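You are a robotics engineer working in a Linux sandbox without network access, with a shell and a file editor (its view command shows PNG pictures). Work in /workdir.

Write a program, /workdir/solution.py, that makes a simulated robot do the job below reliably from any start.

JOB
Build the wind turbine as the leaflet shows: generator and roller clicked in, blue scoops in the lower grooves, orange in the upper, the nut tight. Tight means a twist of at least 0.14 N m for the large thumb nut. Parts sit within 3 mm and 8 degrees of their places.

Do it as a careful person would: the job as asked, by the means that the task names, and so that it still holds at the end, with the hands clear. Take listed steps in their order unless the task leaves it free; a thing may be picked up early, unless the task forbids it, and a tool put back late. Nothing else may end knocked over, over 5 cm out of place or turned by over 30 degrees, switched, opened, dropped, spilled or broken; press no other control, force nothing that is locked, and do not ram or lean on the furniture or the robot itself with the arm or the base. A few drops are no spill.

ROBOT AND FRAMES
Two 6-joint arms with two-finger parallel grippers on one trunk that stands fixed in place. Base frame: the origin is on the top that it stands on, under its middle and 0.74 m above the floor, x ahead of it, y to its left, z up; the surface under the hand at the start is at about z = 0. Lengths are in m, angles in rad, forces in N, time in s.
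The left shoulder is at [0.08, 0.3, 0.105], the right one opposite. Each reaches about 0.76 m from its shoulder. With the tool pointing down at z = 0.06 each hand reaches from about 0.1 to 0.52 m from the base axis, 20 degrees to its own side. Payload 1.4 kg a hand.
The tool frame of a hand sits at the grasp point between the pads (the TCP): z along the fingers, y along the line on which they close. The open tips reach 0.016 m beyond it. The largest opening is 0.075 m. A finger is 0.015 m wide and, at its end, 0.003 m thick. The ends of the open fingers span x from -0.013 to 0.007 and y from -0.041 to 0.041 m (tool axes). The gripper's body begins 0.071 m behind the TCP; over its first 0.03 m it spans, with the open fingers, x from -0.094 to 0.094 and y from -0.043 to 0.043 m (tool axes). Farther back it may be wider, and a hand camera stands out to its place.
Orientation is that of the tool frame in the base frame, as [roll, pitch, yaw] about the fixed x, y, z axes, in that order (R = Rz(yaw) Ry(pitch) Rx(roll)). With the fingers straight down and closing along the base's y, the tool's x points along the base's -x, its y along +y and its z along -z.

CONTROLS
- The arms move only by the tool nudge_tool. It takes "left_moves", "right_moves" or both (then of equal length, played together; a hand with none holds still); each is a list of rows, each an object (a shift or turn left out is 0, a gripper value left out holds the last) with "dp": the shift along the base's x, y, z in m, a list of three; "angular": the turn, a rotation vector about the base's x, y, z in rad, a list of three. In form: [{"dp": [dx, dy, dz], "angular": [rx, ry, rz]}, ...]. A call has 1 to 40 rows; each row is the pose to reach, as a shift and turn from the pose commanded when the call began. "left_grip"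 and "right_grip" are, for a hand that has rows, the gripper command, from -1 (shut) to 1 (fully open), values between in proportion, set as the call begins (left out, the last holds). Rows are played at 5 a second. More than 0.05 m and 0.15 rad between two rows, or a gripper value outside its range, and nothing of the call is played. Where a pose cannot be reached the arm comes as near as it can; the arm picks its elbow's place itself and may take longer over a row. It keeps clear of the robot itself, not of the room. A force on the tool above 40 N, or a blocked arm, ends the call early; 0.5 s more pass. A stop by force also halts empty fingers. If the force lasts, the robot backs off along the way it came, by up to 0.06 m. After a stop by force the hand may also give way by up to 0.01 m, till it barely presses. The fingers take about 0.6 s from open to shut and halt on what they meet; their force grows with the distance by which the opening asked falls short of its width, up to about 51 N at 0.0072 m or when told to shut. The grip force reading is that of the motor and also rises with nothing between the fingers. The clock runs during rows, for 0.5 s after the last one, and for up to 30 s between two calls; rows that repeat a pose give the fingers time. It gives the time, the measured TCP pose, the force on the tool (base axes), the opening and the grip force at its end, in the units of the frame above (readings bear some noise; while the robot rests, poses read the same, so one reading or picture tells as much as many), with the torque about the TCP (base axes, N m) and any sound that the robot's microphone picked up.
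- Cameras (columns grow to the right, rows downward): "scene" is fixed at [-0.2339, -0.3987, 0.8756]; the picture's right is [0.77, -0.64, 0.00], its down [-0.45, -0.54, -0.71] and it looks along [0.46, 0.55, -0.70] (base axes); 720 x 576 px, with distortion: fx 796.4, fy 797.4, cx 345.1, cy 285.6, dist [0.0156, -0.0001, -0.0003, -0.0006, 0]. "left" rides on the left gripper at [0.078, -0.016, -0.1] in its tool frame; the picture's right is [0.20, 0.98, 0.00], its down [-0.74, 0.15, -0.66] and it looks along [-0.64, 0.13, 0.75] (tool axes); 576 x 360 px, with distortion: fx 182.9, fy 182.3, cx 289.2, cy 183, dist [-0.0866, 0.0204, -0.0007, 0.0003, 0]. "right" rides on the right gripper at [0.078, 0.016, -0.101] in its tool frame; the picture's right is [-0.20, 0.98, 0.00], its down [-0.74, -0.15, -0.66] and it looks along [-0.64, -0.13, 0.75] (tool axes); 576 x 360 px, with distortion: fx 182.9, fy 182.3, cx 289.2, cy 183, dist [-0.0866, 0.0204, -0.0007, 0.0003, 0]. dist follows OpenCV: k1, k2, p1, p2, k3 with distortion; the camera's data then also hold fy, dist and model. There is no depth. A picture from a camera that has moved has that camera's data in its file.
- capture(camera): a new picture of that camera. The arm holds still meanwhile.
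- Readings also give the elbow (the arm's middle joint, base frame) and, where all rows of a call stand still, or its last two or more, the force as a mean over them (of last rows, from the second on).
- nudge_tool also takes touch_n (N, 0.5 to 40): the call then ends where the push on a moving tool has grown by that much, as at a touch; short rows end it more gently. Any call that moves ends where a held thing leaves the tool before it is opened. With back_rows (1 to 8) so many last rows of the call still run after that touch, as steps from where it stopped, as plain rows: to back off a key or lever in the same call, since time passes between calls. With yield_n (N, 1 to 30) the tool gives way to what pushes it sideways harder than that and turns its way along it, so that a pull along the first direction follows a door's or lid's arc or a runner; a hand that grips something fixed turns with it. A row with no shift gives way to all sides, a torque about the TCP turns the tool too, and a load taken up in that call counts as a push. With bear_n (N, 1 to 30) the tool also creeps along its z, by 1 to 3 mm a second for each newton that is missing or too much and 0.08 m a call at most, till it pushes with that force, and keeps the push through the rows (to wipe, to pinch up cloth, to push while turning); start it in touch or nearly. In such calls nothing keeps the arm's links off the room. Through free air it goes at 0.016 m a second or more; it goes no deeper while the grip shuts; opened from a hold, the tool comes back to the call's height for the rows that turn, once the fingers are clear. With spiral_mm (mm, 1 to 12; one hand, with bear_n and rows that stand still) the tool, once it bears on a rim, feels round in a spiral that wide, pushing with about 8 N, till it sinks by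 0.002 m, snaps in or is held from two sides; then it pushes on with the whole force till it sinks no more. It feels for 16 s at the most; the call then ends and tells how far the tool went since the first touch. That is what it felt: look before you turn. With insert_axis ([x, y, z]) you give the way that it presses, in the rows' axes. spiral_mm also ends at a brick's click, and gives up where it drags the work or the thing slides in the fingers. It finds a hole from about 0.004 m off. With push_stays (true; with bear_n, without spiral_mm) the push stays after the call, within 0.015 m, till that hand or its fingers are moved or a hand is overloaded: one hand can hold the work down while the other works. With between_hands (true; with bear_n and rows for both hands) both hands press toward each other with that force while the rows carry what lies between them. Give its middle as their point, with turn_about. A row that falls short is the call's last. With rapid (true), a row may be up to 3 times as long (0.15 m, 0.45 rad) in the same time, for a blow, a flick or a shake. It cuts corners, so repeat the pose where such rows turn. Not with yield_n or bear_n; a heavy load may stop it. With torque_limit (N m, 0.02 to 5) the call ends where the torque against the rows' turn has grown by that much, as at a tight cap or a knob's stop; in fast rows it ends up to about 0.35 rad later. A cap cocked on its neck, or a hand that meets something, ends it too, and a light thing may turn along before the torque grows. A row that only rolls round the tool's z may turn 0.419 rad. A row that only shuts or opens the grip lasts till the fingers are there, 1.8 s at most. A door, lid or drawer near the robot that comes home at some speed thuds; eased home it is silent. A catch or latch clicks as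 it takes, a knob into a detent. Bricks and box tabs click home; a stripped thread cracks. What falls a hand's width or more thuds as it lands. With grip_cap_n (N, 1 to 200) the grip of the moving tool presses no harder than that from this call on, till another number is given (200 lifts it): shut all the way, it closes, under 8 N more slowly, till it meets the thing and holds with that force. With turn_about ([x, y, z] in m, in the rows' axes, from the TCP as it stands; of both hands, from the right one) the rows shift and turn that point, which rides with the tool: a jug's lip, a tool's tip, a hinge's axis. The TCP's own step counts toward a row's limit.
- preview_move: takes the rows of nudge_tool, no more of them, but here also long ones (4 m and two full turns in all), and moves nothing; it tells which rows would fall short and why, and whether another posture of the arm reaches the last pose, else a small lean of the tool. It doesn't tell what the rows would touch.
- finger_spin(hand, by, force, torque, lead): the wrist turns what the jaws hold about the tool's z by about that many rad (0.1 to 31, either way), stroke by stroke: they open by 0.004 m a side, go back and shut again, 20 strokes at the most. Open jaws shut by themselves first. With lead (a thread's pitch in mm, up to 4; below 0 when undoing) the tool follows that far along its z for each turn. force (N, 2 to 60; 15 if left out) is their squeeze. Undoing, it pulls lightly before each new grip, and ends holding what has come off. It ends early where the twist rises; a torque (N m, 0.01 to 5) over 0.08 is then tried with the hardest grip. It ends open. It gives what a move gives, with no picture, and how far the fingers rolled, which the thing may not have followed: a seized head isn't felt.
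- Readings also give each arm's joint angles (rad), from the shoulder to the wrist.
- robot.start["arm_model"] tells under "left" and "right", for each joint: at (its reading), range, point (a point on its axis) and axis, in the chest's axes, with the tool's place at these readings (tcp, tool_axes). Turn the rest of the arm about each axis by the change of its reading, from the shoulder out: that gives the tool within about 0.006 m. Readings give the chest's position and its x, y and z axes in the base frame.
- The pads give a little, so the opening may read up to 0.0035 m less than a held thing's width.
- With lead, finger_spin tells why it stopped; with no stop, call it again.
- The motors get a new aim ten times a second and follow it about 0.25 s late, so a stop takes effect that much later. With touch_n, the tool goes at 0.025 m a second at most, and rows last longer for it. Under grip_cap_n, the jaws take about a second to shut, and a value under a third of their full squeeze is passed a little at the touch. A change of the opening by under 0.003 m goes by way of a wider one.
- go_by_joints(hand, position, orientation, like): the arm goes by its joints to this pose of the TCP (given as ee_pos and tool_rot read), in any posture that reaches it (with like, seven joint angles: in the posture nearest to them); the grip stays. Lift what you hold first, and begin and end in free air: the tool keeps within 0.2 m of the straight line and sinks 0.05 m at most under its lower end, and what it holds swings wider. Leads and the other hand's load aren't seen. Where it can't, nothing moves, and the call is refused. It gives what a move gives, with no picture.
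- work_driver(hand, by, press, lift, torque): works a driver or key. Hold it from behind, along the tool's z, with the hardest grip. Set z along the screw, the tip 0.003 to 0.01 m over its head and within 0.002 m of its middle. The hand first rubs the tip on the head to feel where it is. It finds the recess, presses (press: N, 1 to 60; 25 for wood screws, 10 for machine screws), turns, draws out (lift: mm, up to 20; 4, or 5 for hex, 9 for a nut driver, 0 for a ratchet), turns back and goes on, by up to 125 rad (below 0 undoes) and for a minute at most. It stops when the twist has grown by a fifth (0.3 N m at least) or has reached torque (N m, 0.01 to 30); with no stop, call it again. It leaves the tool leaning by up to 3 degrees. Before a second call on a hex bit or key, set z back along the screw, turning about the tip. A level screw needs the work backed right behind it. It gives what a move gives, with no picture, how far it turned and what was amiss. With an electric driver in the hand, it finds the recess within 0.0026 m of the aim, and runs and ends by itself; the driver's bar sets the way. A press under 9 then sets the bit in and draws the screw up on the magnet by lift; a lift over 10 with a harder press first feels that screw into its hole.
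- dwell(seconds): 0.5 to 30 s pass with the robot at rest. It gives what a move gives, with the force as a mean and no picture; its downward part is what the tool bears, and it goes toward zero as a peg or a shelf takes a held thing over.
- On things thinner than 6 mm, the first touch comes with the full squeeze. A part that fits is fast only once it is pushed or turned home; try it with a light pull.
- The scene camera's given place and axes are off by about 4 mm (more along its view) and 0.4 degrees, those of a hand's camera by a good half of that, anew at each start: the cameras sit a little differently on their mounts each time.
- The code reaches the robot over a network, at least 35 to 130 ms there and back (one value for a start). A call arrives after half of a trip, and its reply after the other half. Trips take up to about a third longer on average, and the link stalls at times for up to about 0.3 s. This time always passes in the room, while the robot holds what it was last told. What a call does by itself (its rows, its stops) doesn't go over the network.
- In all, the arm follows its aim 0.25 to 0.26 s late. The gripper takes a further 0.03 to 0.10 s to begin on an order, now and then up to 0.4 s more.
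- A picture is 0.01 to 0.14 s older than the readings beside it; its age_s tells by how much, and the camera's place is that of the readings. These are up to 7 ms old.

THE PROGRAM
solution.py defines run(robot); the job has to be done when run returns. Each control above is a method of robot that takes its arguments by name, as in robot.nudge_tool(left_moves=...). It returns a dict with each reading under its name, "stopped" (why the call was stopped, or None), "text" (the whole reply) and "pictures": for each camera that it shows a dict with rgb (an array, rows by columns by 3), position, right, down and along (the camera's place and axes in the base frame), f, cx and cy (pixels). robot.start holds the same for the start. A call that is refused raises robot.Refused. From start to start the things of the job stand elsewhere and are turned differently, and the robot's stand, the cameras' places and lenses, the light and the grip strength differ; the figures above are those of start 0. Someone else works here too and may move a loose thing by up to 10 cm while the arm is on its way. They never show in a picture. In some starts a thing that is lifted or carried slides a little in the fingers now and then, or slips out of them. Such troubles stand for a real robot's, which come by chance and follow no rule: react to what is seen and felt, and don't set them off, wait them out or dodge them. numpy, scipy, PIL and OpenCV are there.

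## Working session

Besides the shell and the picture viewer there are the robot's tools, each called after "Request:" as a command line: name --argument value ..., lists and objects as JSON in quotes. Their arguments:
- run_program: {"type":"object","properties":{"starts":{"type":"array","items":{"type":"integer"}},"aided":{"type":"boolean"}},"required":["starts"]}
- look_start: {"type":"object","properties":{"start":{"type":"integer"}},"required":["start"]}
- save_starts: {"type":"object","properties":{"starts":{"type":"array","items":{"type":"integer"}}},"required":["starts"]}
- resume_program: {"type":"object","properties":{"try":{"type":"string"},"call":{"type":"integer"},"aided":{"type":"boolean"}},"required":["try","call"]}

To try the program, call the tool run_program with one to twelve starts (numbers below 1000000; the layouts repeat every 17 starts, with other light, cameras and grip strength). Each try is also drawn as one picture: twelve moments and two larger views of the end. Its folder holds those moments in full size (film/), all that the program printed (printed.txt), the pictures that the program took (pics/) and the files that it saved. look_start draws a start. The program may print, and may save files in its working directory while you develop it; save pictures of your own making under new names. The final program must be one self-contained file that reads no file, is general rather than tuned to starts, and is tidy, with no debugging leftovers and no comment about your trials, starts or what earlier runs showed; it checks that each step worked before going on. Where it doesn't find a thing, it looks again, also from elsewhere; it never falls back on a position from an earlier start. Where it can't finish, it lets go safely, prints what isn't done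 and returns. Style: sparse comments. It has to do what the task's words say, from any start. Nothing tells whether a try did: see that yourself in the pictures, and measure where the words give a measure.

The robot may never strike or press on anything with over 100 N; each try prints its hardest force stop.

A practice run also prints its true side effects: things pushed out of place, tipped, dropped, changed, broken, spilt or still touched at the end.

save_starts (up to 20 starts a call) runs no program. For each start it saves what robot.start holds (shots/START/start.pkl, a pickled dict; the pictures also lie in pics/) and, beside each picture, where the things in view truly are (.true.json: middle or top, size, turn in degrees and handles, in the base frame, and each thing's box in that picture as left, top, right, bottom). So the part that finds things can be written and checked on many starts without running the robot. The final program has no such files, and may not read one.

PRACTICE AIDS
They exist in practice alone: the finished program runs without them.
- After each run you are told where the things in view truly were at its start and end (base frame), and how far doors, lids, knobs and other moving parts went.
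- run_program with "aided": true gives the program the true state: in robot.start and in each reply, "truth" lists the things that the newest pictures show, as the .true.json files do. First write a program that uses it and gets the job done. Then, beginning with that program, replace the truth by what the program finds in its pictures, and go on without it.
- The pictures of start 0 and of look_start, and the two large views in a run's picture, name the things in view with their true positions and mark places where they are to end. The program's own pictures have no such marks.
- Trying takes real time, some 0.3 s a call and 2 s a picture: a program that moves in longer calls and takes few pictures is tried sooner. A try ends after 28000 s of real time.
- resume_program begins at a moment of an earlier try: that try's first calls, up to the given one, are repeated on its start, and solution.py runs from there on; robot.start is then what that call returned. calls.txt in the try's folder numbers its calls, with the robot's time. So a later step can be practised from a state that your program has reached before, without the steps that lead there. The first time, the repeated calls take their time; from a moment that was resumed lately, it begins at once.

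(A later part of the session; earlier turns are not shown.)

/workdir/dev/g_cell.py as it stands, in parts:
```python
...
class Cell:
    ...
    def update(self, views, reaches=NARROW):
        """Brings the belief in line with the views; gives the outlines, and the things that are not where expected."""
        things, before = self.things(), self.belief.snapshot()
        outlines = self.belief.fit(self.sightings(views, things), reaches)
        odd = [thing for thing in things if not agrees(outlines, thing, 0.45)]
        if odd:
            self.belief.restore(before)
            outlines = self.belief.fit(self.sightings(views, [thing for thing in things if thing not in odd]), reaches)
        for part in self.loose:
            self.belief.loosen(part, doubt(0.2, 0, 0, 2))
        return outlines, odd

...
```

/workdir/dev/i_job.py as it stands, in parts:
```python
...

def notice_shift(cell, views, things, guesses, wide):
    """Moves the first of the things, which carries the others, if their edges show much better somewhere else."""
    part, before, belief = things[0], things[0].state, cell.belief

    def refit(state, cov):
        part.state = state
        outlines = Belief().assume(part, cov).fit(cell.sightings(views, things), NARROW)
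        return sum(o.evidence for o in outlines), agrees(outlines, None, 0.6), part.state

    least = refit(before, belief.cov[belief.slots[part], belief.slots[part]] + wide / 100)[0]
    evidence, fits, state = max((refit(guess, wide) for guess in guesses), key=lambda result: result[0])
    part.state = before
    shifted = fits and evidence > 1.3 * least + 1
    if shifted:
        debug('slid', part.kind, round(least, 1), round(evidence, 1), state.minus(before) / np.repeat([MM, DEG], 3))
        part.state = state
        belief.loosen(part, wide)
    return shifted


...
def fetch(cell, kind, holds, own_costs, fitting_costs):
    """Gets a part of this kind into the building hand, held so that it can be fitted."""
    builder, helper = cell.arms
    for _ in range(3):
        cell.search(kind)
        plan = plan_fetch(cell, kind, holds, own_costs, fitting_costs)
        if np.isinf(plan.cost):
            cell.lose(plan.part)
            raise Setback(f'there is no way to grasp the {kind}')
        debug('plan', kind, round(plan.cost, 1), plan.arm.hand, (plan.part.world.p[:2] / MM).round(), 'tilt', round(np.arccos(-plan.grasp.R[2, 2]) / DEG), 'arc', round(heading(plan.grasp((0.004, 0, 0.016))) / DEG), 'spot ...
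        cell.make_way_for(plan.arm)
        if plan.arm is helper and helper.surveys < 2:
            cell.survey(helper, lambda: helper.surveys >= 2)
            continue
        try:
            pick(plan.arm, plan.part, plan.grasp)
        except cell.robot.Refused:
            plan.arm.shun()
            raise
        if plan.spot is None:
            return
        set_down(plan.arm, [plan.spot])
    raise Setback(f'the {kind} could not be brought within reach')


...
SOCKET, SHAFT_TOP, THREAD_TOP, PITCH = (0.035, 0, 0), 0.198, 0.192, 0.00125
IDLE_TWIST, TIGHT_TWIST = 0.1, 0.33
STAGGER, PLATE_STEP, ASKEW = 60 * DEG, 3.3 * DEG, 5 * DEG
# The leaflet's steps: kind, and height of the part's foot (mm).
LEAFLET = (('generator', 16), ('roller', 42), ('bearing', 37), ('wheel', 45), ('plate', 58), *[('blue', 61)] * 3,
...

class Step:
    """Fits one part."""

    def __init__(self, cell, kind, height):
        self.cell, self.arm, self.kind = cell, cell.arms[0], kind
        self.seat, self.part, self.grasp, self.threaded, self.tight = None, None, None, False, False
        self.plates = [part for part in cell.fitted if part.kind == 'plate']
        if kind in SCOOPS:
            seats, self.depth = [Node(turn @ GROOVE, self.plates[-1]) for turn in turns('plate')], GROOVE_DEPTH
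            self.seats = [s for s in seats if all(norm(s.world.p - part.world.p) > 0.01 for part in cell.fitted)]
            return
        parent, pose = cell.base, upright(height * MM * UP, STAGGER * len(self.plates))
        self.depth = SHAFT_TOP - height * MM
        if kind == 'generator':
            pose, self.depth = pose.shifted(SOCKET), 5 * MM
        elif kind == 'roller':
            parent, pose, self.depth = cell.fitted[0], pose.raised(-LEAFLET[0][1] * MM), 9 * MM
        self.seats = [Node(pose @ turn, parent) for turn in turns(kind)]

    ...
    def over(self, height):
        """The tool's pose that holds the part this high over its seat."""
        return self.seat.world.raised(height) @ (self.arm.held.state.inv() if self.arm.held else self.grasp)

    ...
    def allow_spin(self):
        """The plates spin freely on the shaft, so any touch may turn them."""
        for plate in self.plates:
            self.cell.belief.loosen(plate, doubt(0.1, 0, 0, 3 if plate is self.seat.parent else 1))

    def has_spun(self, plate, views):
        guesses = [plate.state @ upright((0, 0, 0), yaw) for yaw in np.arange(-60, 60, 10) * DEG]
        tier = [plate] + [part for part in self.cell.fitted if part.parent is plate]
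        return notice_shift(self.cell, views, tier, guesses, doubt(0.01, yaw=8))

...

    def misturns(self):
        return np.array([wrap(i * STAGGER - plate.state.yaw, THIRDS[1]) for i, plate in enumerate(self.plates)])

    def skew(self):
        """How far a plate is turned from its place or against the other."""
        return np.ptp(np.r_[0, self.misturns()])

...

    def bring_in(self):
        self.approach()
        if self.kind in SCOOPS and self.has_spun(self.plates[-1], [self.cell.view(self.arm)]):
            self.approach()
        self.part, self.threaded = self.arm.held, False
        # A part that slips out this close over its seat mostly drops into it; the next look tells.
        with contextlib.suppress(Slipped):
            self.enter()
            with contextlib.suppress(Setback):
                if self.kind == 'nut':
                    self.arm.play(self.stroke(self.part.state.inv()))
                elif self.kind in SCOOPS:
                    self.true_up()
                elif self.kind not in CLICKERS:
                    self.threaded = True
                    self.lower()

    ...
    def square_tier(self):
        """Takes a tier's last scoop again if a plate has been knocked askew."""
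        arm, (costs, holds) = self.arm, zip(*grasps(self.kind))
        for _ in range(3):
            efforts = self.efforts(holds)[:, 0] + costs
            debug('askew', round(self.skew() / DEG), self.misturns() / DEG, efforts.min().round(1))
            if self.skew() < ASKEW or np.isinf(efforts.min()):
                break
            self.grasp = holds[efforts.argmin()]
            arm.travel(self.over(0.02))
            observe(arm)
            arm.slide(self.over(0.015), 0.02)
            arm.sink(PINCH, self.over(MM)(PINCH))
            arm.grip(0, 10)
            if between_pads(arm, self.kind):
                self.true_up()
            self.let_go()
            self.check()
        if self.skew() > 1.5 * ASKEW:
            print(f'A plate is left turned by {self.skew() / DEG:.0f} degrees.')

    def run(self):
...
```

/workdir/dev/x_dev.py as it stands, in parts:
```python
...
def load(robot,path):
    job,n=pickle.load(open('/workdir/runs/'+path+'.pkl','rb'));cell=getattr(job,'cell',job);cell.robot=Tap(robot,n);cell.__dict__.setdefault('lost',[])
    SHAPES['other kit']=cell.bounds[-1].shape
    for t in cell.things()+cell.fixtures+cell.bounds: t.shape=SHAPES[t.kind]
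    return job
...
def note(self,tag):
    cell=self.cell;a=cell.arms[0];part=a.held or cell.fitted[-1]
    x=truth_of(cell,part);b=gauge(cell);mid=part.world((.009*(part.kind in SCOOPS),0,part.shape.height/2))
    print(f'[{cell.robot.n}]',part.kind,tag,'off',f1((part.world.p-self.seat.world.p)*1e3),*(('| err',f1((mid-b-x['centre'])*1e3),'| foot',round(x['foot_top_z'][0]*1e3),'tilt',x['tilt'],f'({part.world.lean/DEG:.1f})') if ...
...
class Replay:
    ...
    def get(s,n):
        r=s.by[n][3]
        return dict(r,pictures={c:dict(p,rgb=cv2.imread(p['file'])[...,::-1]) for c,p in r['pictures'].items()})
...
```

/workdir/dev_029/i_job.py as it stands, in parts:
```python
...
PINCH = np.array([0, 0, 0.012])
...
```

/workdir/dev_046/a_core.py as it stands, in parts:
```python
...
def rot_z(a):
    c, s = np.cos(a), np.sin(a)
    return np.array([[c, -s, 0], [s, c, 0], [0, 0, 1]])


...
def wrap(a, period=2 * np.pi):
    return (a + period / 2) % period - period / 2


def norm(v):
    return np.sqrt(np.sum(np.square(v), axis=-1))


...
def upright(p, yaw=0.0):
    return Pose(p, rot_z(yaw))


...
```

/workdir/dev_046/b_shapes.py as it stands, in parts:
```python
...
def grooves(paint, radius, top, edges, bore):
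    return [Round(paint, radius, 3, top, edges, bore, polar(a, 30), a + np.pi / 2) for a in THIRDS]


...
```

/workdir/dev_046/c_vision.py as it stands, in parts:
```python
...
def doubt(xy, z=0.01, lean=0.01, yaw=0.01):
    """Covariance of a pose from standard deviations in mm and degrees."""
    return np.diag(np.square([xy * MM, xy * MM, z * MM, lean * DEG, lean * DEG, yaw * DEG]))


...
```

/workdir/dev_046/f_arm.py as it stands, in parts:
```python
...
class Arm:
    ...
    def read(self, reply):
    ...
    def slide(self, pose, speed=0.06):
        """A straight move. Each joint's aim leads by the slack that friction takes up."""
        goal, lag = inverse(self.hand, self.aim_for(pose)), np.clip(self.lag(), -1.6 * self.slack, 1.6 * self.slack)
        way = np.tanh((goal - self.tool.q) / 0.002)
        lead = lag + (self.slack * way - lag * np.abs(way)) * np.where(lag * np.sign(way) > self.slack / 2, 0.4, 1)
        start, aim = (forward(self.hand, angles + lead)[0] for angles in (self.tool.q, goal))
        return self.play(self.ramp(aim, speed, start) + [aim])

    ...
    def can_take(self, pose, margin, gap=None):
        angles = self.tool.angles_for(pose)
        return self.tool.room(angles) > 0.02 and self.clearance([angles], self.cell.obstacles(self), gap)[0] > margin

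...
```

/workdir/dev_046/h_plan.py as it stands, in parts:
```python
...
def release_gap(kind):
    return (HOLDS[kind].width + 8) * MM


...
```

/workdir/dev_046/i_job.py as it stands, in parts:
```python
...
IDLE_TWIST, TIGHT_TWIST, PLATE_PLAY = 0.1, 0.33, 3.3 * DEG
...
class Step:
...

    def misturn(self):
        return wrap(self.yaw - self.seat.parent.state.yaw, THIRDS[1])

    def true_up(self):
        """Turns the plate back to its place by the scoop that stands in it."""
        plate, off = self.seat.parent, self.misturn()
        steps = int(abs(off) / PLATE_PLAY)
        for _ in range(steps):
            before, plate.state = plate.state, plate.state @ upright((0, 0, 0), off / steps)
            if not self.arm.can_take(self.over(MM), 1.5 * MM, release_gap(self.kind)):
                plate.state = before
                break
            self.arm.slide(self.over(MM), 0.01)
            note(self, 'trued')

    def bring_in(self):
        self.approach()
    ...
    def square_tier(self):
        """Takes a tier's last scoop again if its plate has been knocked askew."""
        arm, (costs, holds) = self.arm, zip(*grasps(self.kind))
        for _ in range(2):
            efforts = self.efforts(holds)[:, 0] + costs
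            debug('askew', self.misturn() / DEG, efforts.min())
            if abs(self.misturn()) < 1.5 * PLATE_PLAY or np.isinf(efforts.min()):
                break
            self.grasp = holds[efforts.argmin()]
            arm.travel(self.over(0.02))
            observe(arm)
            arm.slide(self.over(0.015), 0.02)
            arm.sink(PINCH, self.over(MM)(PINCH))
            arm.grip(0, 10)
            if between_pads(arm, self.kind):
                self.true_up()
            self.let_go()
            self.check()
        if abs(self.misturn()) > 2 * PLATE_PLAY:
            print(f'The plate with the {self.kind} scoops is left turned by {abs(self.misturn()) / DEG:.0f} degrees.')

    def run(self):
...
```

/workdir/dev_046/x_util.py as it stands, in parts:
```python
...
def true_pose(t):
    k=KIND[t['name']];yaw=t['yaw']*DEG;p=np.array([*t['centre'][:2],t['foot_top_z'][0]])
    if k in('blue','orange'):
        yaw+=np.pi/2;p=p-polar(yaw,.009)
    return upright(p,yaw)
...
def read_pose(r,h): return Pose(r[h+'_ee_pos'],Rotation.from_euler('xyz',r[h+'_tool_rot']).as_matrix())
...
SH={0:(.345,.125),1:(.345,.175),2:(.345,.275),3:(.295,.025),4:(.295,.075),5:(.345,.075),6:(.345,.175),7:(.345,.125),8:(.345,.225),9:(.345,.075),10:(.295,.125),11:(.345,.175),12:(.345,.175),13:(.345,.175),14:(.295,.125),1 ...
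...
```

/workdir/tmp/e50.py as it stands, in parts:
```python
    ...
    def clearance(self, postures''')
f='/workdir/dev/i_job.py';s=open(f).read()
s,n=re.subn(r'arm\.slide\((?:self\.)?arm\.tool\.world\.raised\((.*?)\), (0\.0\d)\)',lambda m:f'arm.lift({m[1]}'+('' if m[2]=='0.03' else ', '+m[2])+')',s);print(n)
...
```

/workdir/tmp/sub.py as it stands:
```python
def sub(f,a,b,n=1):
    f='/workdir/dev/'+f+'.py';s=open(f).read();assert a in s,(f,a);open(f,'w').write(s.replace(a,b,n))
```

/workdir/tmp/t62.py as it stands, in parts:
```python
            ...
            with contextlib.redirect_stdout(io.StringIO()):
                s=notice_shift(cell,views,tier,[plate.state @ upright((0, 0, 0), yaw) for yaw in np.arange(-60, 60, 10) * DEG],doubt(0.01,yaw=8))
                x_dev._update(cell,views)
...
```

Request:
run_program --starts '[137,144,142]' --aided true

```text
start 137: the program ran to its end; ended at 905 s after 734 calls; force stops 0; side effects: none; picture: runs/049_start137/film.png
truly, at the start (base frame, m): ball bearing middle [0.272, 0.067, 0.004], turned -53.0 degrees; drive wheel middle [0.157, 0.029, 0.007], turned -38.0 degrees; rotor plate middle [0.414, 0.321, 0.028], turned -73.0 degrees; blue scoop middle [0.185, -0.063, 0.026], turned 15.0 degrees; blue scoop middle [0.37, -0.075, 0.026], turned 123.0 degrees; blue scoop middle [0.264, 0.256, 0.026], turned -3.0 degrees; rotor plate middle [0.457, 0.149, 0.028], turned -160.0 degrees; orange scoop middle [0.273, 0.338, 0.026], turned -44.0 degrees; orange scoop middle [0.212, -0.116, 0.026], turned 49.0 degrees; orange scoop middle [0.442, -0.079, 0.026], turned 136.0 degrees; rotor disc middle [0.208, 0.442, 0.007], turned 156.0 degrees; generator middle [0.132, -0.116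, 0.018], turned -60.0 degrees; drive roller middle [0.391, 0.009, 0.006], turned -84.0 degrees; large thumb nut middle [0.453, -0.003, 0.008], turned -56.0 degrees; axle keeper middle [0.395, -0.32, 0.005], turned -90.0 degrees; axle keeper middle [0.395, -0.26, 0.005], turned -90.0 degrees
truly, at the end (base frame, m): rotor plate middle [0.345, 0.175, 0.086], turned -92.0 degrees; blue scoop middle [0.315, 0.183, 0.087], turned 147.0 degrees; blue scoop middle [0.354, 0.144, 0.087], turned -93.0 degrees; rotor plate middle [0.345, 0.175, 0.142], turned -155.0 degrees; orange scoop middle [0.374, 0.165, 0.143], turned -35.0 degrees; orange scoop middle [0.338, 0.205, 0.143], turned 86.0 degrees; orange scoop middle [0.322, 0.154, 0.143], turned -153.0 degrees; rotor disc middle [0.208, 0.442, 0.007], turned 156.0 degrees; generator middle [0.345, 0.14, 0.034], turned -130.0 degrees; large thumb nut middle [0.453, -0.003, 0.008], turned -56.0 degrees; roof panel middle [0.485, -0.688, 0.014], turned -90.0 degrees; buggy chassis middle [0.455, -0.51, 0.028], turned -90.0 degrees; wheel axle middle [0.285, -0.31, 0.022], turned -90.0 degrees; axle keeper middle [0.395, -0.32, 0.005], turned -90.0 degrees; wheel axle middle [0.285, -0.23, 0.022], turned -90.0 degrees
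Trying again: the fingers missed the generator.
slid orange 6.6 16.6 [-2.95 -0.31  0.96  3.33 -3.14  5.11]
The height 3 0/-2 8/-2 1/-2 -10/-2 -3/0
The height -1.5 -3/0 9/0 1/0 -9/-1 -1/1
The height -3 -1/1 9/1 1/1 -8/1 1/1
The height 3 -2/1 8/2 0/2 -9/1 -2/3
The height -1.5 -2/3 6/10 0/7 -11/-2 -4/3
The height -3 -4/3 6/11 -1/7 -11/-1 -4/-1
The height 3 -2/-1 5/-1 -2/-1 -11/-2 -4/-2
The height -1.5 -4/-2 4/-2 -1/-2 -12/-3 -4/-2
The height -3 -4/-2 6/-2 -1/-2 -11/-3 -3/-2
real 1263 clicks 2
tries gggrbwpbbbpooo

start 144: the program ran to its end; ended at 915 s after 741 calls; force stops 0; side effects: none; picture: runs/049_start144/film.png
truly, at the start (base frame, m): ball bearing middle [0.466, 0.047, 0.004], turned -176.0 degrees; drive wheel middle [0.2, 0.172, 0.007], turned -72.0 degrees; rotor plate middle [0.427, 0.401, 0.028], turned -154.0 degrees; blue scoop middle [0.202, -0.145, 0.026], turned 13.0 degrees; blue scoop middle [0.173, 0.102, 0.026], turned 101.0 degrees; blue scoop middle [0.262, -0.064, 0.026], turned -81.0 degrees; rotor plate middle [0.479, 0.254, 0.028], turned -89.0 degrees; orange scoop middle [0.274, 0.225, 0.026], turned 162.0 degrees; orange scoop middle [0.279, 0.051, 0.026], turned -86.0 degrees; orange scoop middle [0.553, -0.094, 0.026], turned 75.0 degrees; rotor disc middle [0.26, 0.584, 0.007], turned 95.0 degrees; generator middle [0.219, 0.271, 0.018], turned -64.0 degrees; drive roller middle [0.434, -0.032, 0.006], turned 81.0 degrees; large thumb nut middle [0.373, 0.057, 0.008], turned -9.0 degrees; axle keeper middle [0.395, -0.27, 0.005], turned -90.0 degrees; axle keeper middle [0.395, -0.21, 0.005], turned -90.0 degrees
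truly, at the end (base frame, m): rotor plate middle [0.345, 0.225, 0.086], turned 135.0 degrees; blue scoop middle [0.317, 0.24, 0.087], turned 133.0 degrees; blue scoop middle [0.346, 0.194, 0.087], turned -106.0 degrees; rotor plate middle [0.345, 0.225, 0.142], turned -156.0 degrees; orange scoop middle [0.322, 0.204, 0.143], turned -157.0 degrees; orange scoop middle [0.375, 0.214, 0.143], turned -37.0 degrees; orange scoop middle [0.339, 0.255, 0.143], turned 85.0 degrees; rotor disc middle [0.26, 0.584, 0.007], turned 95.0 degrees; generator middle [0.345, 0.19, 0.034], turned -148.0 degrees; large thumb nut middle [0.373, 0.057, 0.008], turned -9.0 degrees; roof panel middle [0.485, -0.638, 0.014], turned -90.0 degrees; buggy chassis middle [0.455, -0.46, 0.028], turned -90.0 degrees; wheel axle middle [0.285, -0.26, 0.022], turned -90.0 degrees
The height 3 -1/-3 6/-3 1/-7 -11/-9 -4/-9
The height -1.5 -4/-9 5/-9 -1/-9 -10/-16 -3/-15
The height -3 -3/-15 7/-11 -1/-11 -9/-16 -2/-15
The height 3 -7/-15 3/-5 -7/-10 -16/-10 -7/-10
The height -1.5 -7/-10 3/-9 -6/-12 -16/-19 -6/-19
The height -3 -6/-19 3/-13 -5/-13 -15/-17 -6/-17
The height 3 -7/-17 2/-8 -5/-7 -14/-7 -7/-7
The height -1.5 -7/-7 2/-7 -7/-7 -16/-7 -8/-7
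The height -3 -8/-7 2/-7 -8/-11 -18/-15 -9/-15
real 1265 clicks 2
tries grbwpbbbbpooo

start 142: the program ran to its end; ended at 948 s after 779 calls; force stops 0; side effects: none; picture: runs/049_start142/film.png
truly, at the start (base frame, m): ball bearing middle [0.366, -0.088, 0.004], turned -1.0 degrees; drive wheel middle [0.233, 0.041, 0.007], turned 48.0 degrees; rotor plate middle [0.458, 0.365, 0.028], turned 109.0 degrees; blue scoop middle [0.259, 0.329, 0.026], turned 103.0 degrees; blue scoop middle [0.237, 0.265, 0.026], turned 38.0 degrees; blue scoop middle [0.223, 0.153, 0.026], turned -127.0 degrees; rotor plate middle [0.473, 0.187, 0.028], turned -88.0 degrees; orange scoop middle [0.178, -0.149, 0.026], turned -68.0 degrees; orange scoop middle [0.469, 0.037, 0.026], turned 120.0 degrees; orange scoop middle [0.412, 0.012, 0.026], turned 79.0 degrees; rotor disc middle [0.181, 0.463, 0.007], turned 124.0 degrees; generator middle [0.176, 0.282, 0.018], turned -62.0 degrees; drive roller middle [0.309, 0.252, 0.006], turned -118.0 degrees; large thumb nut middle [0.41, -0.152, 0.008], turned 164.0 degrees; axle keeper middle [0.395, -0.32, 0.005], turned -90.0 degrees; axle keeper middle [0.395, -0.26, 0.005], turned -90.0 degrees
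truly, at the end (base frame, m): rotor plate middle [0.345, 0.175, 0.142], turned 87.0 degrees; blue scoop middle [0.355, 0.145, 0.087], turned -89.0 degrees; blue scoop middle [0.314, 0.181, 0.087], turned 152.0 degrees; rotor plate middle [0.345, 0.175, 0.086], turned -88.0 degrees; orange scoop middle [0.375, 0.166, 0.143], turned -32.0 degrees; orange scoop middle [0.322, 0.153, 0.143], turned -154.0 degrees; orange scoop middle [0.338, 0.205, 0.143], turned 89.0 degrees; rotor disc middle [0.181, 0.463, 0.007], turned 124.0 degrees; generator middle [0.345, 0.14, 0.034], turned -158.0 degrees; large thumb nut middle [0.41, -0.152, 0.008], turned 164.0 degrees; roof panel middle [0.485, -0.688, 0.014], turned -90.0 degrees; buggy chassis middle [0.455, -0.51, 0.028], turned -90.0 degrees; wheel axle middle [0.285, -0.31, 0.022], turned -90.0 degrees; axle keeper middle [0.395, -0.32, 0.005], turned -90.0 degrees
The height 3 0/0 9/2 1/1 -8/-8 -1/-6
The height -1.5 -1/-6 10/-6 2/-6 -8/-7 2/-5
The height -3 2/-5 11/-5 2/-5 -7/-7 2/-2
The height 3 0/-2 8/2 2/2 -6/-6 -2/-2
The height -1.5 -2/-2 8/8 1/1 -9/-8 -2/-2
The height -3 -2/-2 7/7 1/2 -9/0 -1/0
The height 3 -1/-1 6/5 -1/5 -11/5 -4/5
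The height -1.5 -4/5 6/5 -4/5 -14/5 -4/5
The height -3 -4/5 5/5 -4/2 -14/2 -5/2
real 1354 clicks 2
tries ggrbwpbbbbbbpooooo
```

```bash
cd /workdir && cat > tmp/t64.py <<'E'
import sys;sys.path.insert(0,'/workdir/dev')
from x_dev import *
import re
for run in sys.argv[1:]:
    f=open('/workdir/runs/'+run+'/log.pkl','rb');L=[]
    while f.peek(1): L.append(pickle.load(f))
    txt=open('/workdir/runs/'+run+'/v.txt').read();sh=np.r_[SH[int(run.split('start')[1])%17],0]
    for i,(n,name,k,r) in enumerate(L):
        if k.get('grip_cap_n')==2 and i+2<len(L):
            def U(r):
                t=[t for t in r['truth'] if 'plate' in t['name'] and t['centre'][2]>(.1 if r['left_ee_pos'][2]>.15 else .05)]
                return t[0]['yaw'] if t else np.nan
            a,b,c=r,L[i+1][3],L[i+2][3];P,Q=read_pose(b,'left'),read_pose(c,'left')
            if P.p[2]<.15: continue
            sc=min((t for t in b['truth'] if 'scoop' in t['name'] and t['centre'][2]>.1),key=lambda t:norm((t['centre']-P(PINCH))[:2]));S=true_pose(sc)
            d=U(c)-U(b)
            print(run[-3:],n,f'd{U(b)-U(a):.0f},{d:.0f}','yaw',round(wrap(P.yaw-S.yaw)/DEG),'tilt',round(np.arccos(-P.R[2,2])/DEG),'sh',*(rot_z(-P.yaw)@(Q(PINCH)-P(PINCH))*1e3)[:2].round(1),'g',round(a['left_finger_gap']*1e3,1),round(b['left_finger_gap']*1e3,1),'<<' if abs(d)>=3 else '')
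E
python3 tmp/t64.py $(ls runs | grep "04[346]_") | sort -k5 -n | paste - - | cut -c1-150
```

```text
145 634 d0,0 yaw -136 tilt 43 sh -0.4 -0.0 g 1.9 9.9 	139 768 d0,0 yaw -135 tilt 45 sh -0.3 -0.8 g 1.8 9.9 
130 792 d0,0 yaw -134 tilt 44 sh -0.3 0.2 g 3.9 9.9 	122 570 d0,0 yaw -133 tilt 40 sh -0.4 -0.0 g 4.9 9.9 
134 475 d0,0 yaw -133 tilt 32 sh 0.3 0.2 g 5.1 10.1 	105 541 d0,0 yaw -132 tilt 42 sh -1.6 0.3 g 5.0 10.0 
128 578 d0,0 yaw -132 tilt 40 sh -1.0 0.4 g 3.7 9.7 	136 509 d1,0 yaw -130 tilt 29 sh -0.5 -0.2 g 4.4 10.3 
119 471 d0,0 yaw -129 tilt 28 sh -1.0 0.1 g 4.3 10.3 	123 712 d4,0 yaw -127 tilt 25 sh -0.8 0.1 g 3.8 9.9 
142 499 d0,0 yaw -121 tilt 27 sh -0.4 -0.5 g 4.4 10.3 	141 671 d0,0 yaw -119 tilt 29 sh -0.5 -0.3 g 4.4 9.0 
125 543 d0,0 yaw -118 tilt 28 sh -1.1 -0.8 g 4.6 10.5 	140 707 d0,0 yaw -116 tilt 25 sh -1.0 -0.5 g 4.0 10.0 
104 494 d0,0 yaw -114 tilt 30 sh -0.1 1.4 g 4.2 10.3 	124 533 d0,0 yaw -114 tilt 30 sh -0.4 0.1 g 4.3 10.3 
126 522 d0,0 yaw -113 tilt 30 sh -0.5 -1.0 g 4.4 10.4 	138 475 d0,0 yaw -113 tilt 30 sh -1.1 1.1 g 4.3 10.4 
133 491 d-1,0 yaw -112 tilt 29 sh -0.6 0.3 g 4.3 10.5 	107 771 d-1,0 yaw -111 tilt 33 sh -0.2 -0.7 g 3.6 10.6 
127 504 d0,0 yaw -108 tilt 41 sh -0.4 0.7 g 4.6 9.1 	113 612 d0,0 yaw -104 tilt 33 sh -0.8 0.2 g 4.2 10.3 
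131 518 d0,0 yaw -102 tilt 30 sh -0.2 -0.6 g 4.2 10.3 	115 516 d0,0 yaw -101 tilt 28 sh -1.2 0.1 g 4.5 10.5 
120 518 d0,0 yaw -100 tilt 27 sh -0.3 -0.9 g 4.4 10.4 	137 459 d0,0 yaw -99 tilt 25 sh -0.1 -1.0 g 3.9 9.9 
129 571 d-1,0 yaw -98 tilt 43 sh -0.8 -0.3 g 4.1 10.0 	135 601 d0,0 yaw -97 tilt 31 sh 0.0 0.2 g 4.3 10.5 
139 840 d0,0 yaw -90 tilt 27 sh 0.1 -0.2 g 3.9 10.1 	105 614 d0,0 yaw -86 tilt 31 sh -0.0 -0.6 g 4.3 10.3 
122 644 d-1,0 yaw -86 tilt 29 sh -0.1 0.6 g 4.4 10.4 	144 516 d0,0 yaw -81 tilt 42 sh -2.1 -0.5 g 3.7 9.4 
145 705 d0,0 yaw -74 tilt 28 sh -0.4 -0.5 g 4.5 9.0 	123 582 d0,0 yaw -73 tilt 29 sh 0.6 -1.3 g 4.8 9.4 
128 645 d0,0 yaw -72 tilt 27 sh -1.3 -0.2 g 4.2 10.2 	126 649 d0,0 yaw -71 tilt 28 sh -1.0 -0.1 g 4.2 10.1 
124 574 d0,0 yaw -70 tilt 29 sh -0.1 0.1 g 4.3 10.3 	141 623 d0,0 yaw -70 tilt 29 sh -0.5 0.4 g 4.2 10.4 
107 817 d0,0 yaw -68 tilt 28 sh 1.0 -0.1 g 4.3 10.2 	133 534 d0,0 yaw -68 tilt 38 sh 0.6 -1.4 g 3.8 9.7 
129 619 d0,0 yaw -66 tilt 29 sh -0.1 -0.7 g 4.6 10.5 	140 580 d0,0 yaw -59 tilt 27 sh -0.1 -1.0 g 4.0 9.8 
130 519 d-1,0 yaw -56 tilt 41 sh 0.8 -0.9 g 4.7 9.4 	137 503 d0,0 yaw -55 tilt 31 sh -0.3 0.5 g 4.2 10.2 
144 594 d0,0 yaw -54 tilt 28 sh -0.4 0.3 g 4.3 10.2 	136 595 d0,0 yaw -53 tilt 27 sh -0.8 -0.8 g 4.1 10.1 
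119 558 d-3,0 yaw -52 tilt 29 sh -0.2 -0.8 g 4.0 10.0 	131 565 d0,0 yaw -52 tilt 27 sh 1.0 -1.0 g 4.6 10.3 
120 565 d-6,0 yaw -51 tilt 32 sh -0.1 -1.0 g 4.1 10.0 	127 578 d0,0 yaw -51 tilt 30 sh -1.1 -0.5 g 4.2 10.3 
115 648 d0,0 yaw -49 tilt 27 sh -1.3 -0.3 g 4.3 10.3 	113 497 d-1,0 yaw 25 tilt 32 sh -1.3 -0.9 g 3.8 9.9 
142 587 d0,0 yaw 31 tilt 40 sh -0.7 -0.5 g 4.6 9.1 	125 634 d0,0 yaw 32 tilt 41 sh -1.0 -1.5 g 4.9 9.5 
113 543 d0,0 yaw 34 tilt 39 sh 0.3 -1.9 g 4.9 9.9 	105 495 d0,0 yaw 35 tilt 30 sh 1.7 -0.4 g 4.3 10.3 
130 475 d0,0 yaw 35 tilt 30 sh -0.4 1.2 g 4.4 10.4 	139 635 d0,0 yaw 39 tilt 31 sh 0.4 -0.2 g 4.4 10.3 
134 521 d0,0 yaw 40 tilt 31 sh -1.3 -0.2 g 4.6 10.4 	122 525 d0,0 yaw 42 tilt 31 sh -0.0 -0.4 g 4.7 9.4 
104 540 d0,0 yaw 44 tilt 31 sh -0.9 -0.4 g 4.2 10.3 	138 520 d0,0 yaw 44 tilt 31 sh -0.0 0.2 g 4.5 9.0 
128 535 d0,0 yaw 47 tilt 28 sh 0.5 -1.6 g 4.0 10.0 	142 544 d0,0 yaw 49 tilt 26 sh 0.1 -0.3 g 4.4 10.4 
107 863 d0,0 yaw 51 tilt 29 sh 1.5 -0.7 g 4.3 10.6 	125 589 d0,0 yaw 51 tilt 28 sh 0.5 -0.3 g 4.2 10.1 
140 627 d0,0 yaw 53 tilt 28 sh 0.4 -0.2 g 4.4 9.0 	136 552 d1,0 yaw 54 tilt 31 sh -0.2 -0.4 g 4.1 10.1 
141 716 d0,0 yaw 54 tilt 27 sh -0.6 -0.3 g 4.2 10.4 	135 480 d0,0 yaw 56 tilt 32 sh 0.9 -0.4 g 4.3 10.3 
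137 586 d0,-1 yaw 56 tilt 31 sh 0.7 -0.8 g 4.5 10.5 	119 514 d1,0 yaw 58 tilt 28 sh 0.1 -0.6 g 4.0 10.0 
124 620 d0,0 yaw 59 tilt 30 sh 0.2 -0.2 g 4.3 10.3 	126 566 d-2,0 yaw 60 tilt 23 sh 0.4 -0.3 g 4.0 9.9 
145 579 d-1,0 yaw 60 tilt 28 sh 0.3 -1.0 g 4.8 9.9 	123 535 d-8,0 yaw 68 tilt 26 sh -0.6 -1.1 g 3.8 9.6 
129 664 d0,0 yaw 72 tilt 29 sh -1.0 -0.5 g 4.3 10.3 	134 631 d0,0 yaw 74 tilt 32 sh -0.2 -0.2 g 4.4 10.3 
115 562 d0,0 yaw 76 tilt 18 sh 0.9 -0.4 g 4.3 10.3 	131 610 d0,0 yaw 85 tilt 18 sh 1.0 -0.6 g 4.2 10.3 
138 563 d0,0 yaw 86 tilt 20 sh -0.0 -0.5 g 4.1 9.9 	137 560 d-3,0 yaw 89 tilt 20 sh 0.1 -0.1 g 3.9 9.9 
104 585 d-3,0 yaw 92 tilt 21 sh -1.3 0.4 g 4.2 9.9 	120 624 d-2,0 yaw 92 tilt 21 sh 0.2 -0.1 g 4.1 9.6 
134 605 d-5,1 yaw 92 tilt 22 sh -0.8 -0.0 g 3.8 9.7 	127 457 d-1,0 yaw 93 tilt 20 sh -0.8 -1.0 g 4.2 9.9 
144 474 d-6,0 yaw 98 tilt 21 sh -0.7 0.3 g 3.8 9.9 	135 524 d0,0 yaw 100 tilt 20 sh 0.4 0.9 g 4.3 10.5 
133 581 d0,0 yaw 116 tilt 19 sh -0.4 0.8 g 4.3 10.3 	
```

```bash
cd /workdir && cat > tmp/e.py <<'E'
from sub import sub
import re
s=open('/workdir/dev/i_job.py').read()
a=s.index('    def misturns(self)');b=s.index('    def bring_in(self)')
s=s[:a]+'''    def misturn(self):
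        return wrap(due_yaw(self.plates[:-1]) - self.plates[-1].state.yaw, THIRDS[1])

    def true_up(self):
        """Turns the plate back to its place by the scoop that stands in it."""
        plate, off = self.plates[-1], self.misturn()
        steps = int(abs(off) / PLATE_PLAY)
        for _ in range(steps):
            before, plate.state = plate.state, plate.state @ upright((0, 0, 0), off / steps)
            if not self.arm.can_take(self.over(MM), 1.5 * MM, release_gap(self.kind)):
                plate.state = before
                break
            self.arm.slide(self.over(MM), 0.01)
            note(self, 'trued')

'''+s[b:]
open('/workdir/dev/i_job.py','w').write(s)
sub('i_job','''IDLE_TWIST, TIGHT_TWIST = 0.1, 0.33
STAGGER, PLATE_STEP, ASKEW = 60 * DEG, 3.3 * DEG, 5 * DEG
''','''IDLE_TWIST, TIGHT_TWIST, PLATE_PLAY = 0.1, 0.33, 3.5 * DEG
''')
sub('i_job','STAGGER * len(self.plates))','due_yaw(self.plates))')
sub('i_job','''class Step:
''','''def due_yaw(plates_below):
    """The first plate lines up with the base; the second is turned against it by half the way between two grooves."""
    return plates_below[-1].state.yaw + THIRDS[1] / 2 if plates_below else 0.0


class Step:
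''')
sub('i_job','''if a plate has been knocked askew''','''if its plate has been knocked askew''')
sub('i_job','''            debug('askew', round(self.skew() / DEG), self.misturns() / DEG, efforts.min().round(1))
            if self.skew() < ASKEW or''','''            debug('askew', round(self.misturn() / DEG), efforts.min().round(1))
            if abs(self.misturn()) < 1.5 * PLATE_PLAY or''')
sub('i_job','''        if self.skew() > 1.5 * ASKEW:
            print(f'A plate is left turned by {self.skew() / DEG:.0f} degrees.')
''','''        if abs(self.misturn()) > 2 * PLATE_PLAY:
            print(f'The plate with the {self.kind} scoops is left turned by {abs(self.misturn()) / DEG:.0f} degrees.')
''')
sub('i_job','''        for _ in range(3):
            efforts =''','''        for _ in range(4):
            efforts =''')
sub('i_job','''def notice_shift(cell, views, things, guesses, wide):''','''def notice_shift(cell, views, things, guesses, wide, tolerated=NARROW):''')
sub('i_job','''    def refit(state, cov):''','''    def refit(state, cov, reaches=NARROW):''')
sub('i_job','''things), NARROW)''','''things), reaches)''')
sub('i_job','''+ wide / 100)[0]''','''+ wide / 100, tolerated)[0]''')
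sub('i_job','''guesses, doubt(0.01, yaw=8))''','''guesses, doubt(0.01, yaw=8), tolerated=(2,))''')
sub('i_job',"3 if plate is self.seat.parent else 1))","3 if plate is self.seat.parent else 2))")
E
PYTHONPATH=tmp python3 tmp/e.py; cp stub.py solution.py; sed -i 's/doubt(0.01,yaw=8))/doubt(0.01,yaw=8),(2,))/' tmp/t62.py
(python3 tmp/t62.py 046_start{122,136,137,138,139} 043_start123 > tmp/o1.txt 2>&1 & python3 tmp/t62.py 046_start{140,141,142,144,145} 044_start127 > tmp/o2.txt 2>&1; wait); cat tmp/o1.txt tmp/o2.txt; grep -v "sink\|twist" runs/049_start137/v.txt | grep -B4 -A12 "missed" | cut -c1-130
```

```text
046_start122 | T1 -0 -0* -0* | T1 -1 -0 -1*
046_start136 | T0 -2 -1 -2* | T0 -1 -1* -1*
046_start137 | T1 0 0* 0* | T8 6 6 6*
046_start138 | T0 -1 -1* -1* | T0 -1 -0 -1*
046_start139 | T-15 -17* -17* -17* | T-15 -16* -16* -17
043_start123 | T-2 -3 -2 -3* | T-2 -3 -3* -3*
046_start140 | T0 0 1 -19 | T0 -1 0 -1*
046_start141 | T-2 -4 -4* -4* | T-2 -4 -4* -4*
046_start142 | T0 -2 -1 -2* | T0 -2 -1 -2*
046_start144 | T-3 -4 -4* -4* | T-3 -4 -4* -4*
046_start145 | T0 -1 -1* -1* | T0 -1 -1 -1*
044_start127 | T-5 -5 -5* -5* | T-5 -5 -5* -5*
  [23 t45.4] every row is in reach
  [26 t50.3] look (333, 392) 0.5s ODD generator(17.8 49.2 -0.5)
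  [30 t53.7] look (1226, 1307) 2.5s ODD generator(17.9 49.3 -0.5)
  [30] found generator [ 119. -164.] (1.7 0.2 -0.5)
Trying again: the fingers missed the generator.
plan generator 2.7 left [ 119. -164.] tilt 0 arc -60 spot None
  [36 t66.9] every row is in reach
closed [-0.39  0.22 -0.47] gap 26.7
[52] generator lined off 1 0.2 11 | err -1 0.1 1.5 | foot 25 tilt 2 (0.1) | F -1 -0.1 3.1
[60] generator entered off 0.3 0.9 6.3 | err -0.7 0.8 0.8 | foot 21 tilt 2 (0.4) | F -4.1 2.1 3.9
[63] generator lined off 0.7 -1.6 12.5 | err -1.3 0.6 1 | foot 27 tilt 1 (0.3) | F -6.8 3.1 -1.4
[74] generator entered off 0.2 -0.7 6.6 | err -0.7 0.3 1.1 | foot 21 tilt 1 (0.4) | F 4.8 -3.1 7
[77] generator lined off -1.6 2.3 10.5 | err -0.6 0.2 1 | foot 25 tilt 2 (0.1) | F 4.2 -3.3 -1.4
  [91 t126.3] heard: snap
[93] generator entered off -0.8 0.2 0.4 | err -0.8 0.2 -0.1 | foot 16 tilt 1 (0.2) | F -3.5 1.7 1.5
let go generator False [ 0.2  -0.06  0.13  0.06  0.19 -0.  ]
[97] done generator est -0 -35.2 16.1 lean -0.1 -0.2 | err -0 -0.3 -0.4 | z 16 51 yaw -130.0 tilt 0
```

```bash
cd /workdir && rm -rf dev_050; cp -r dev dev_050
```

```text
(no output)
```

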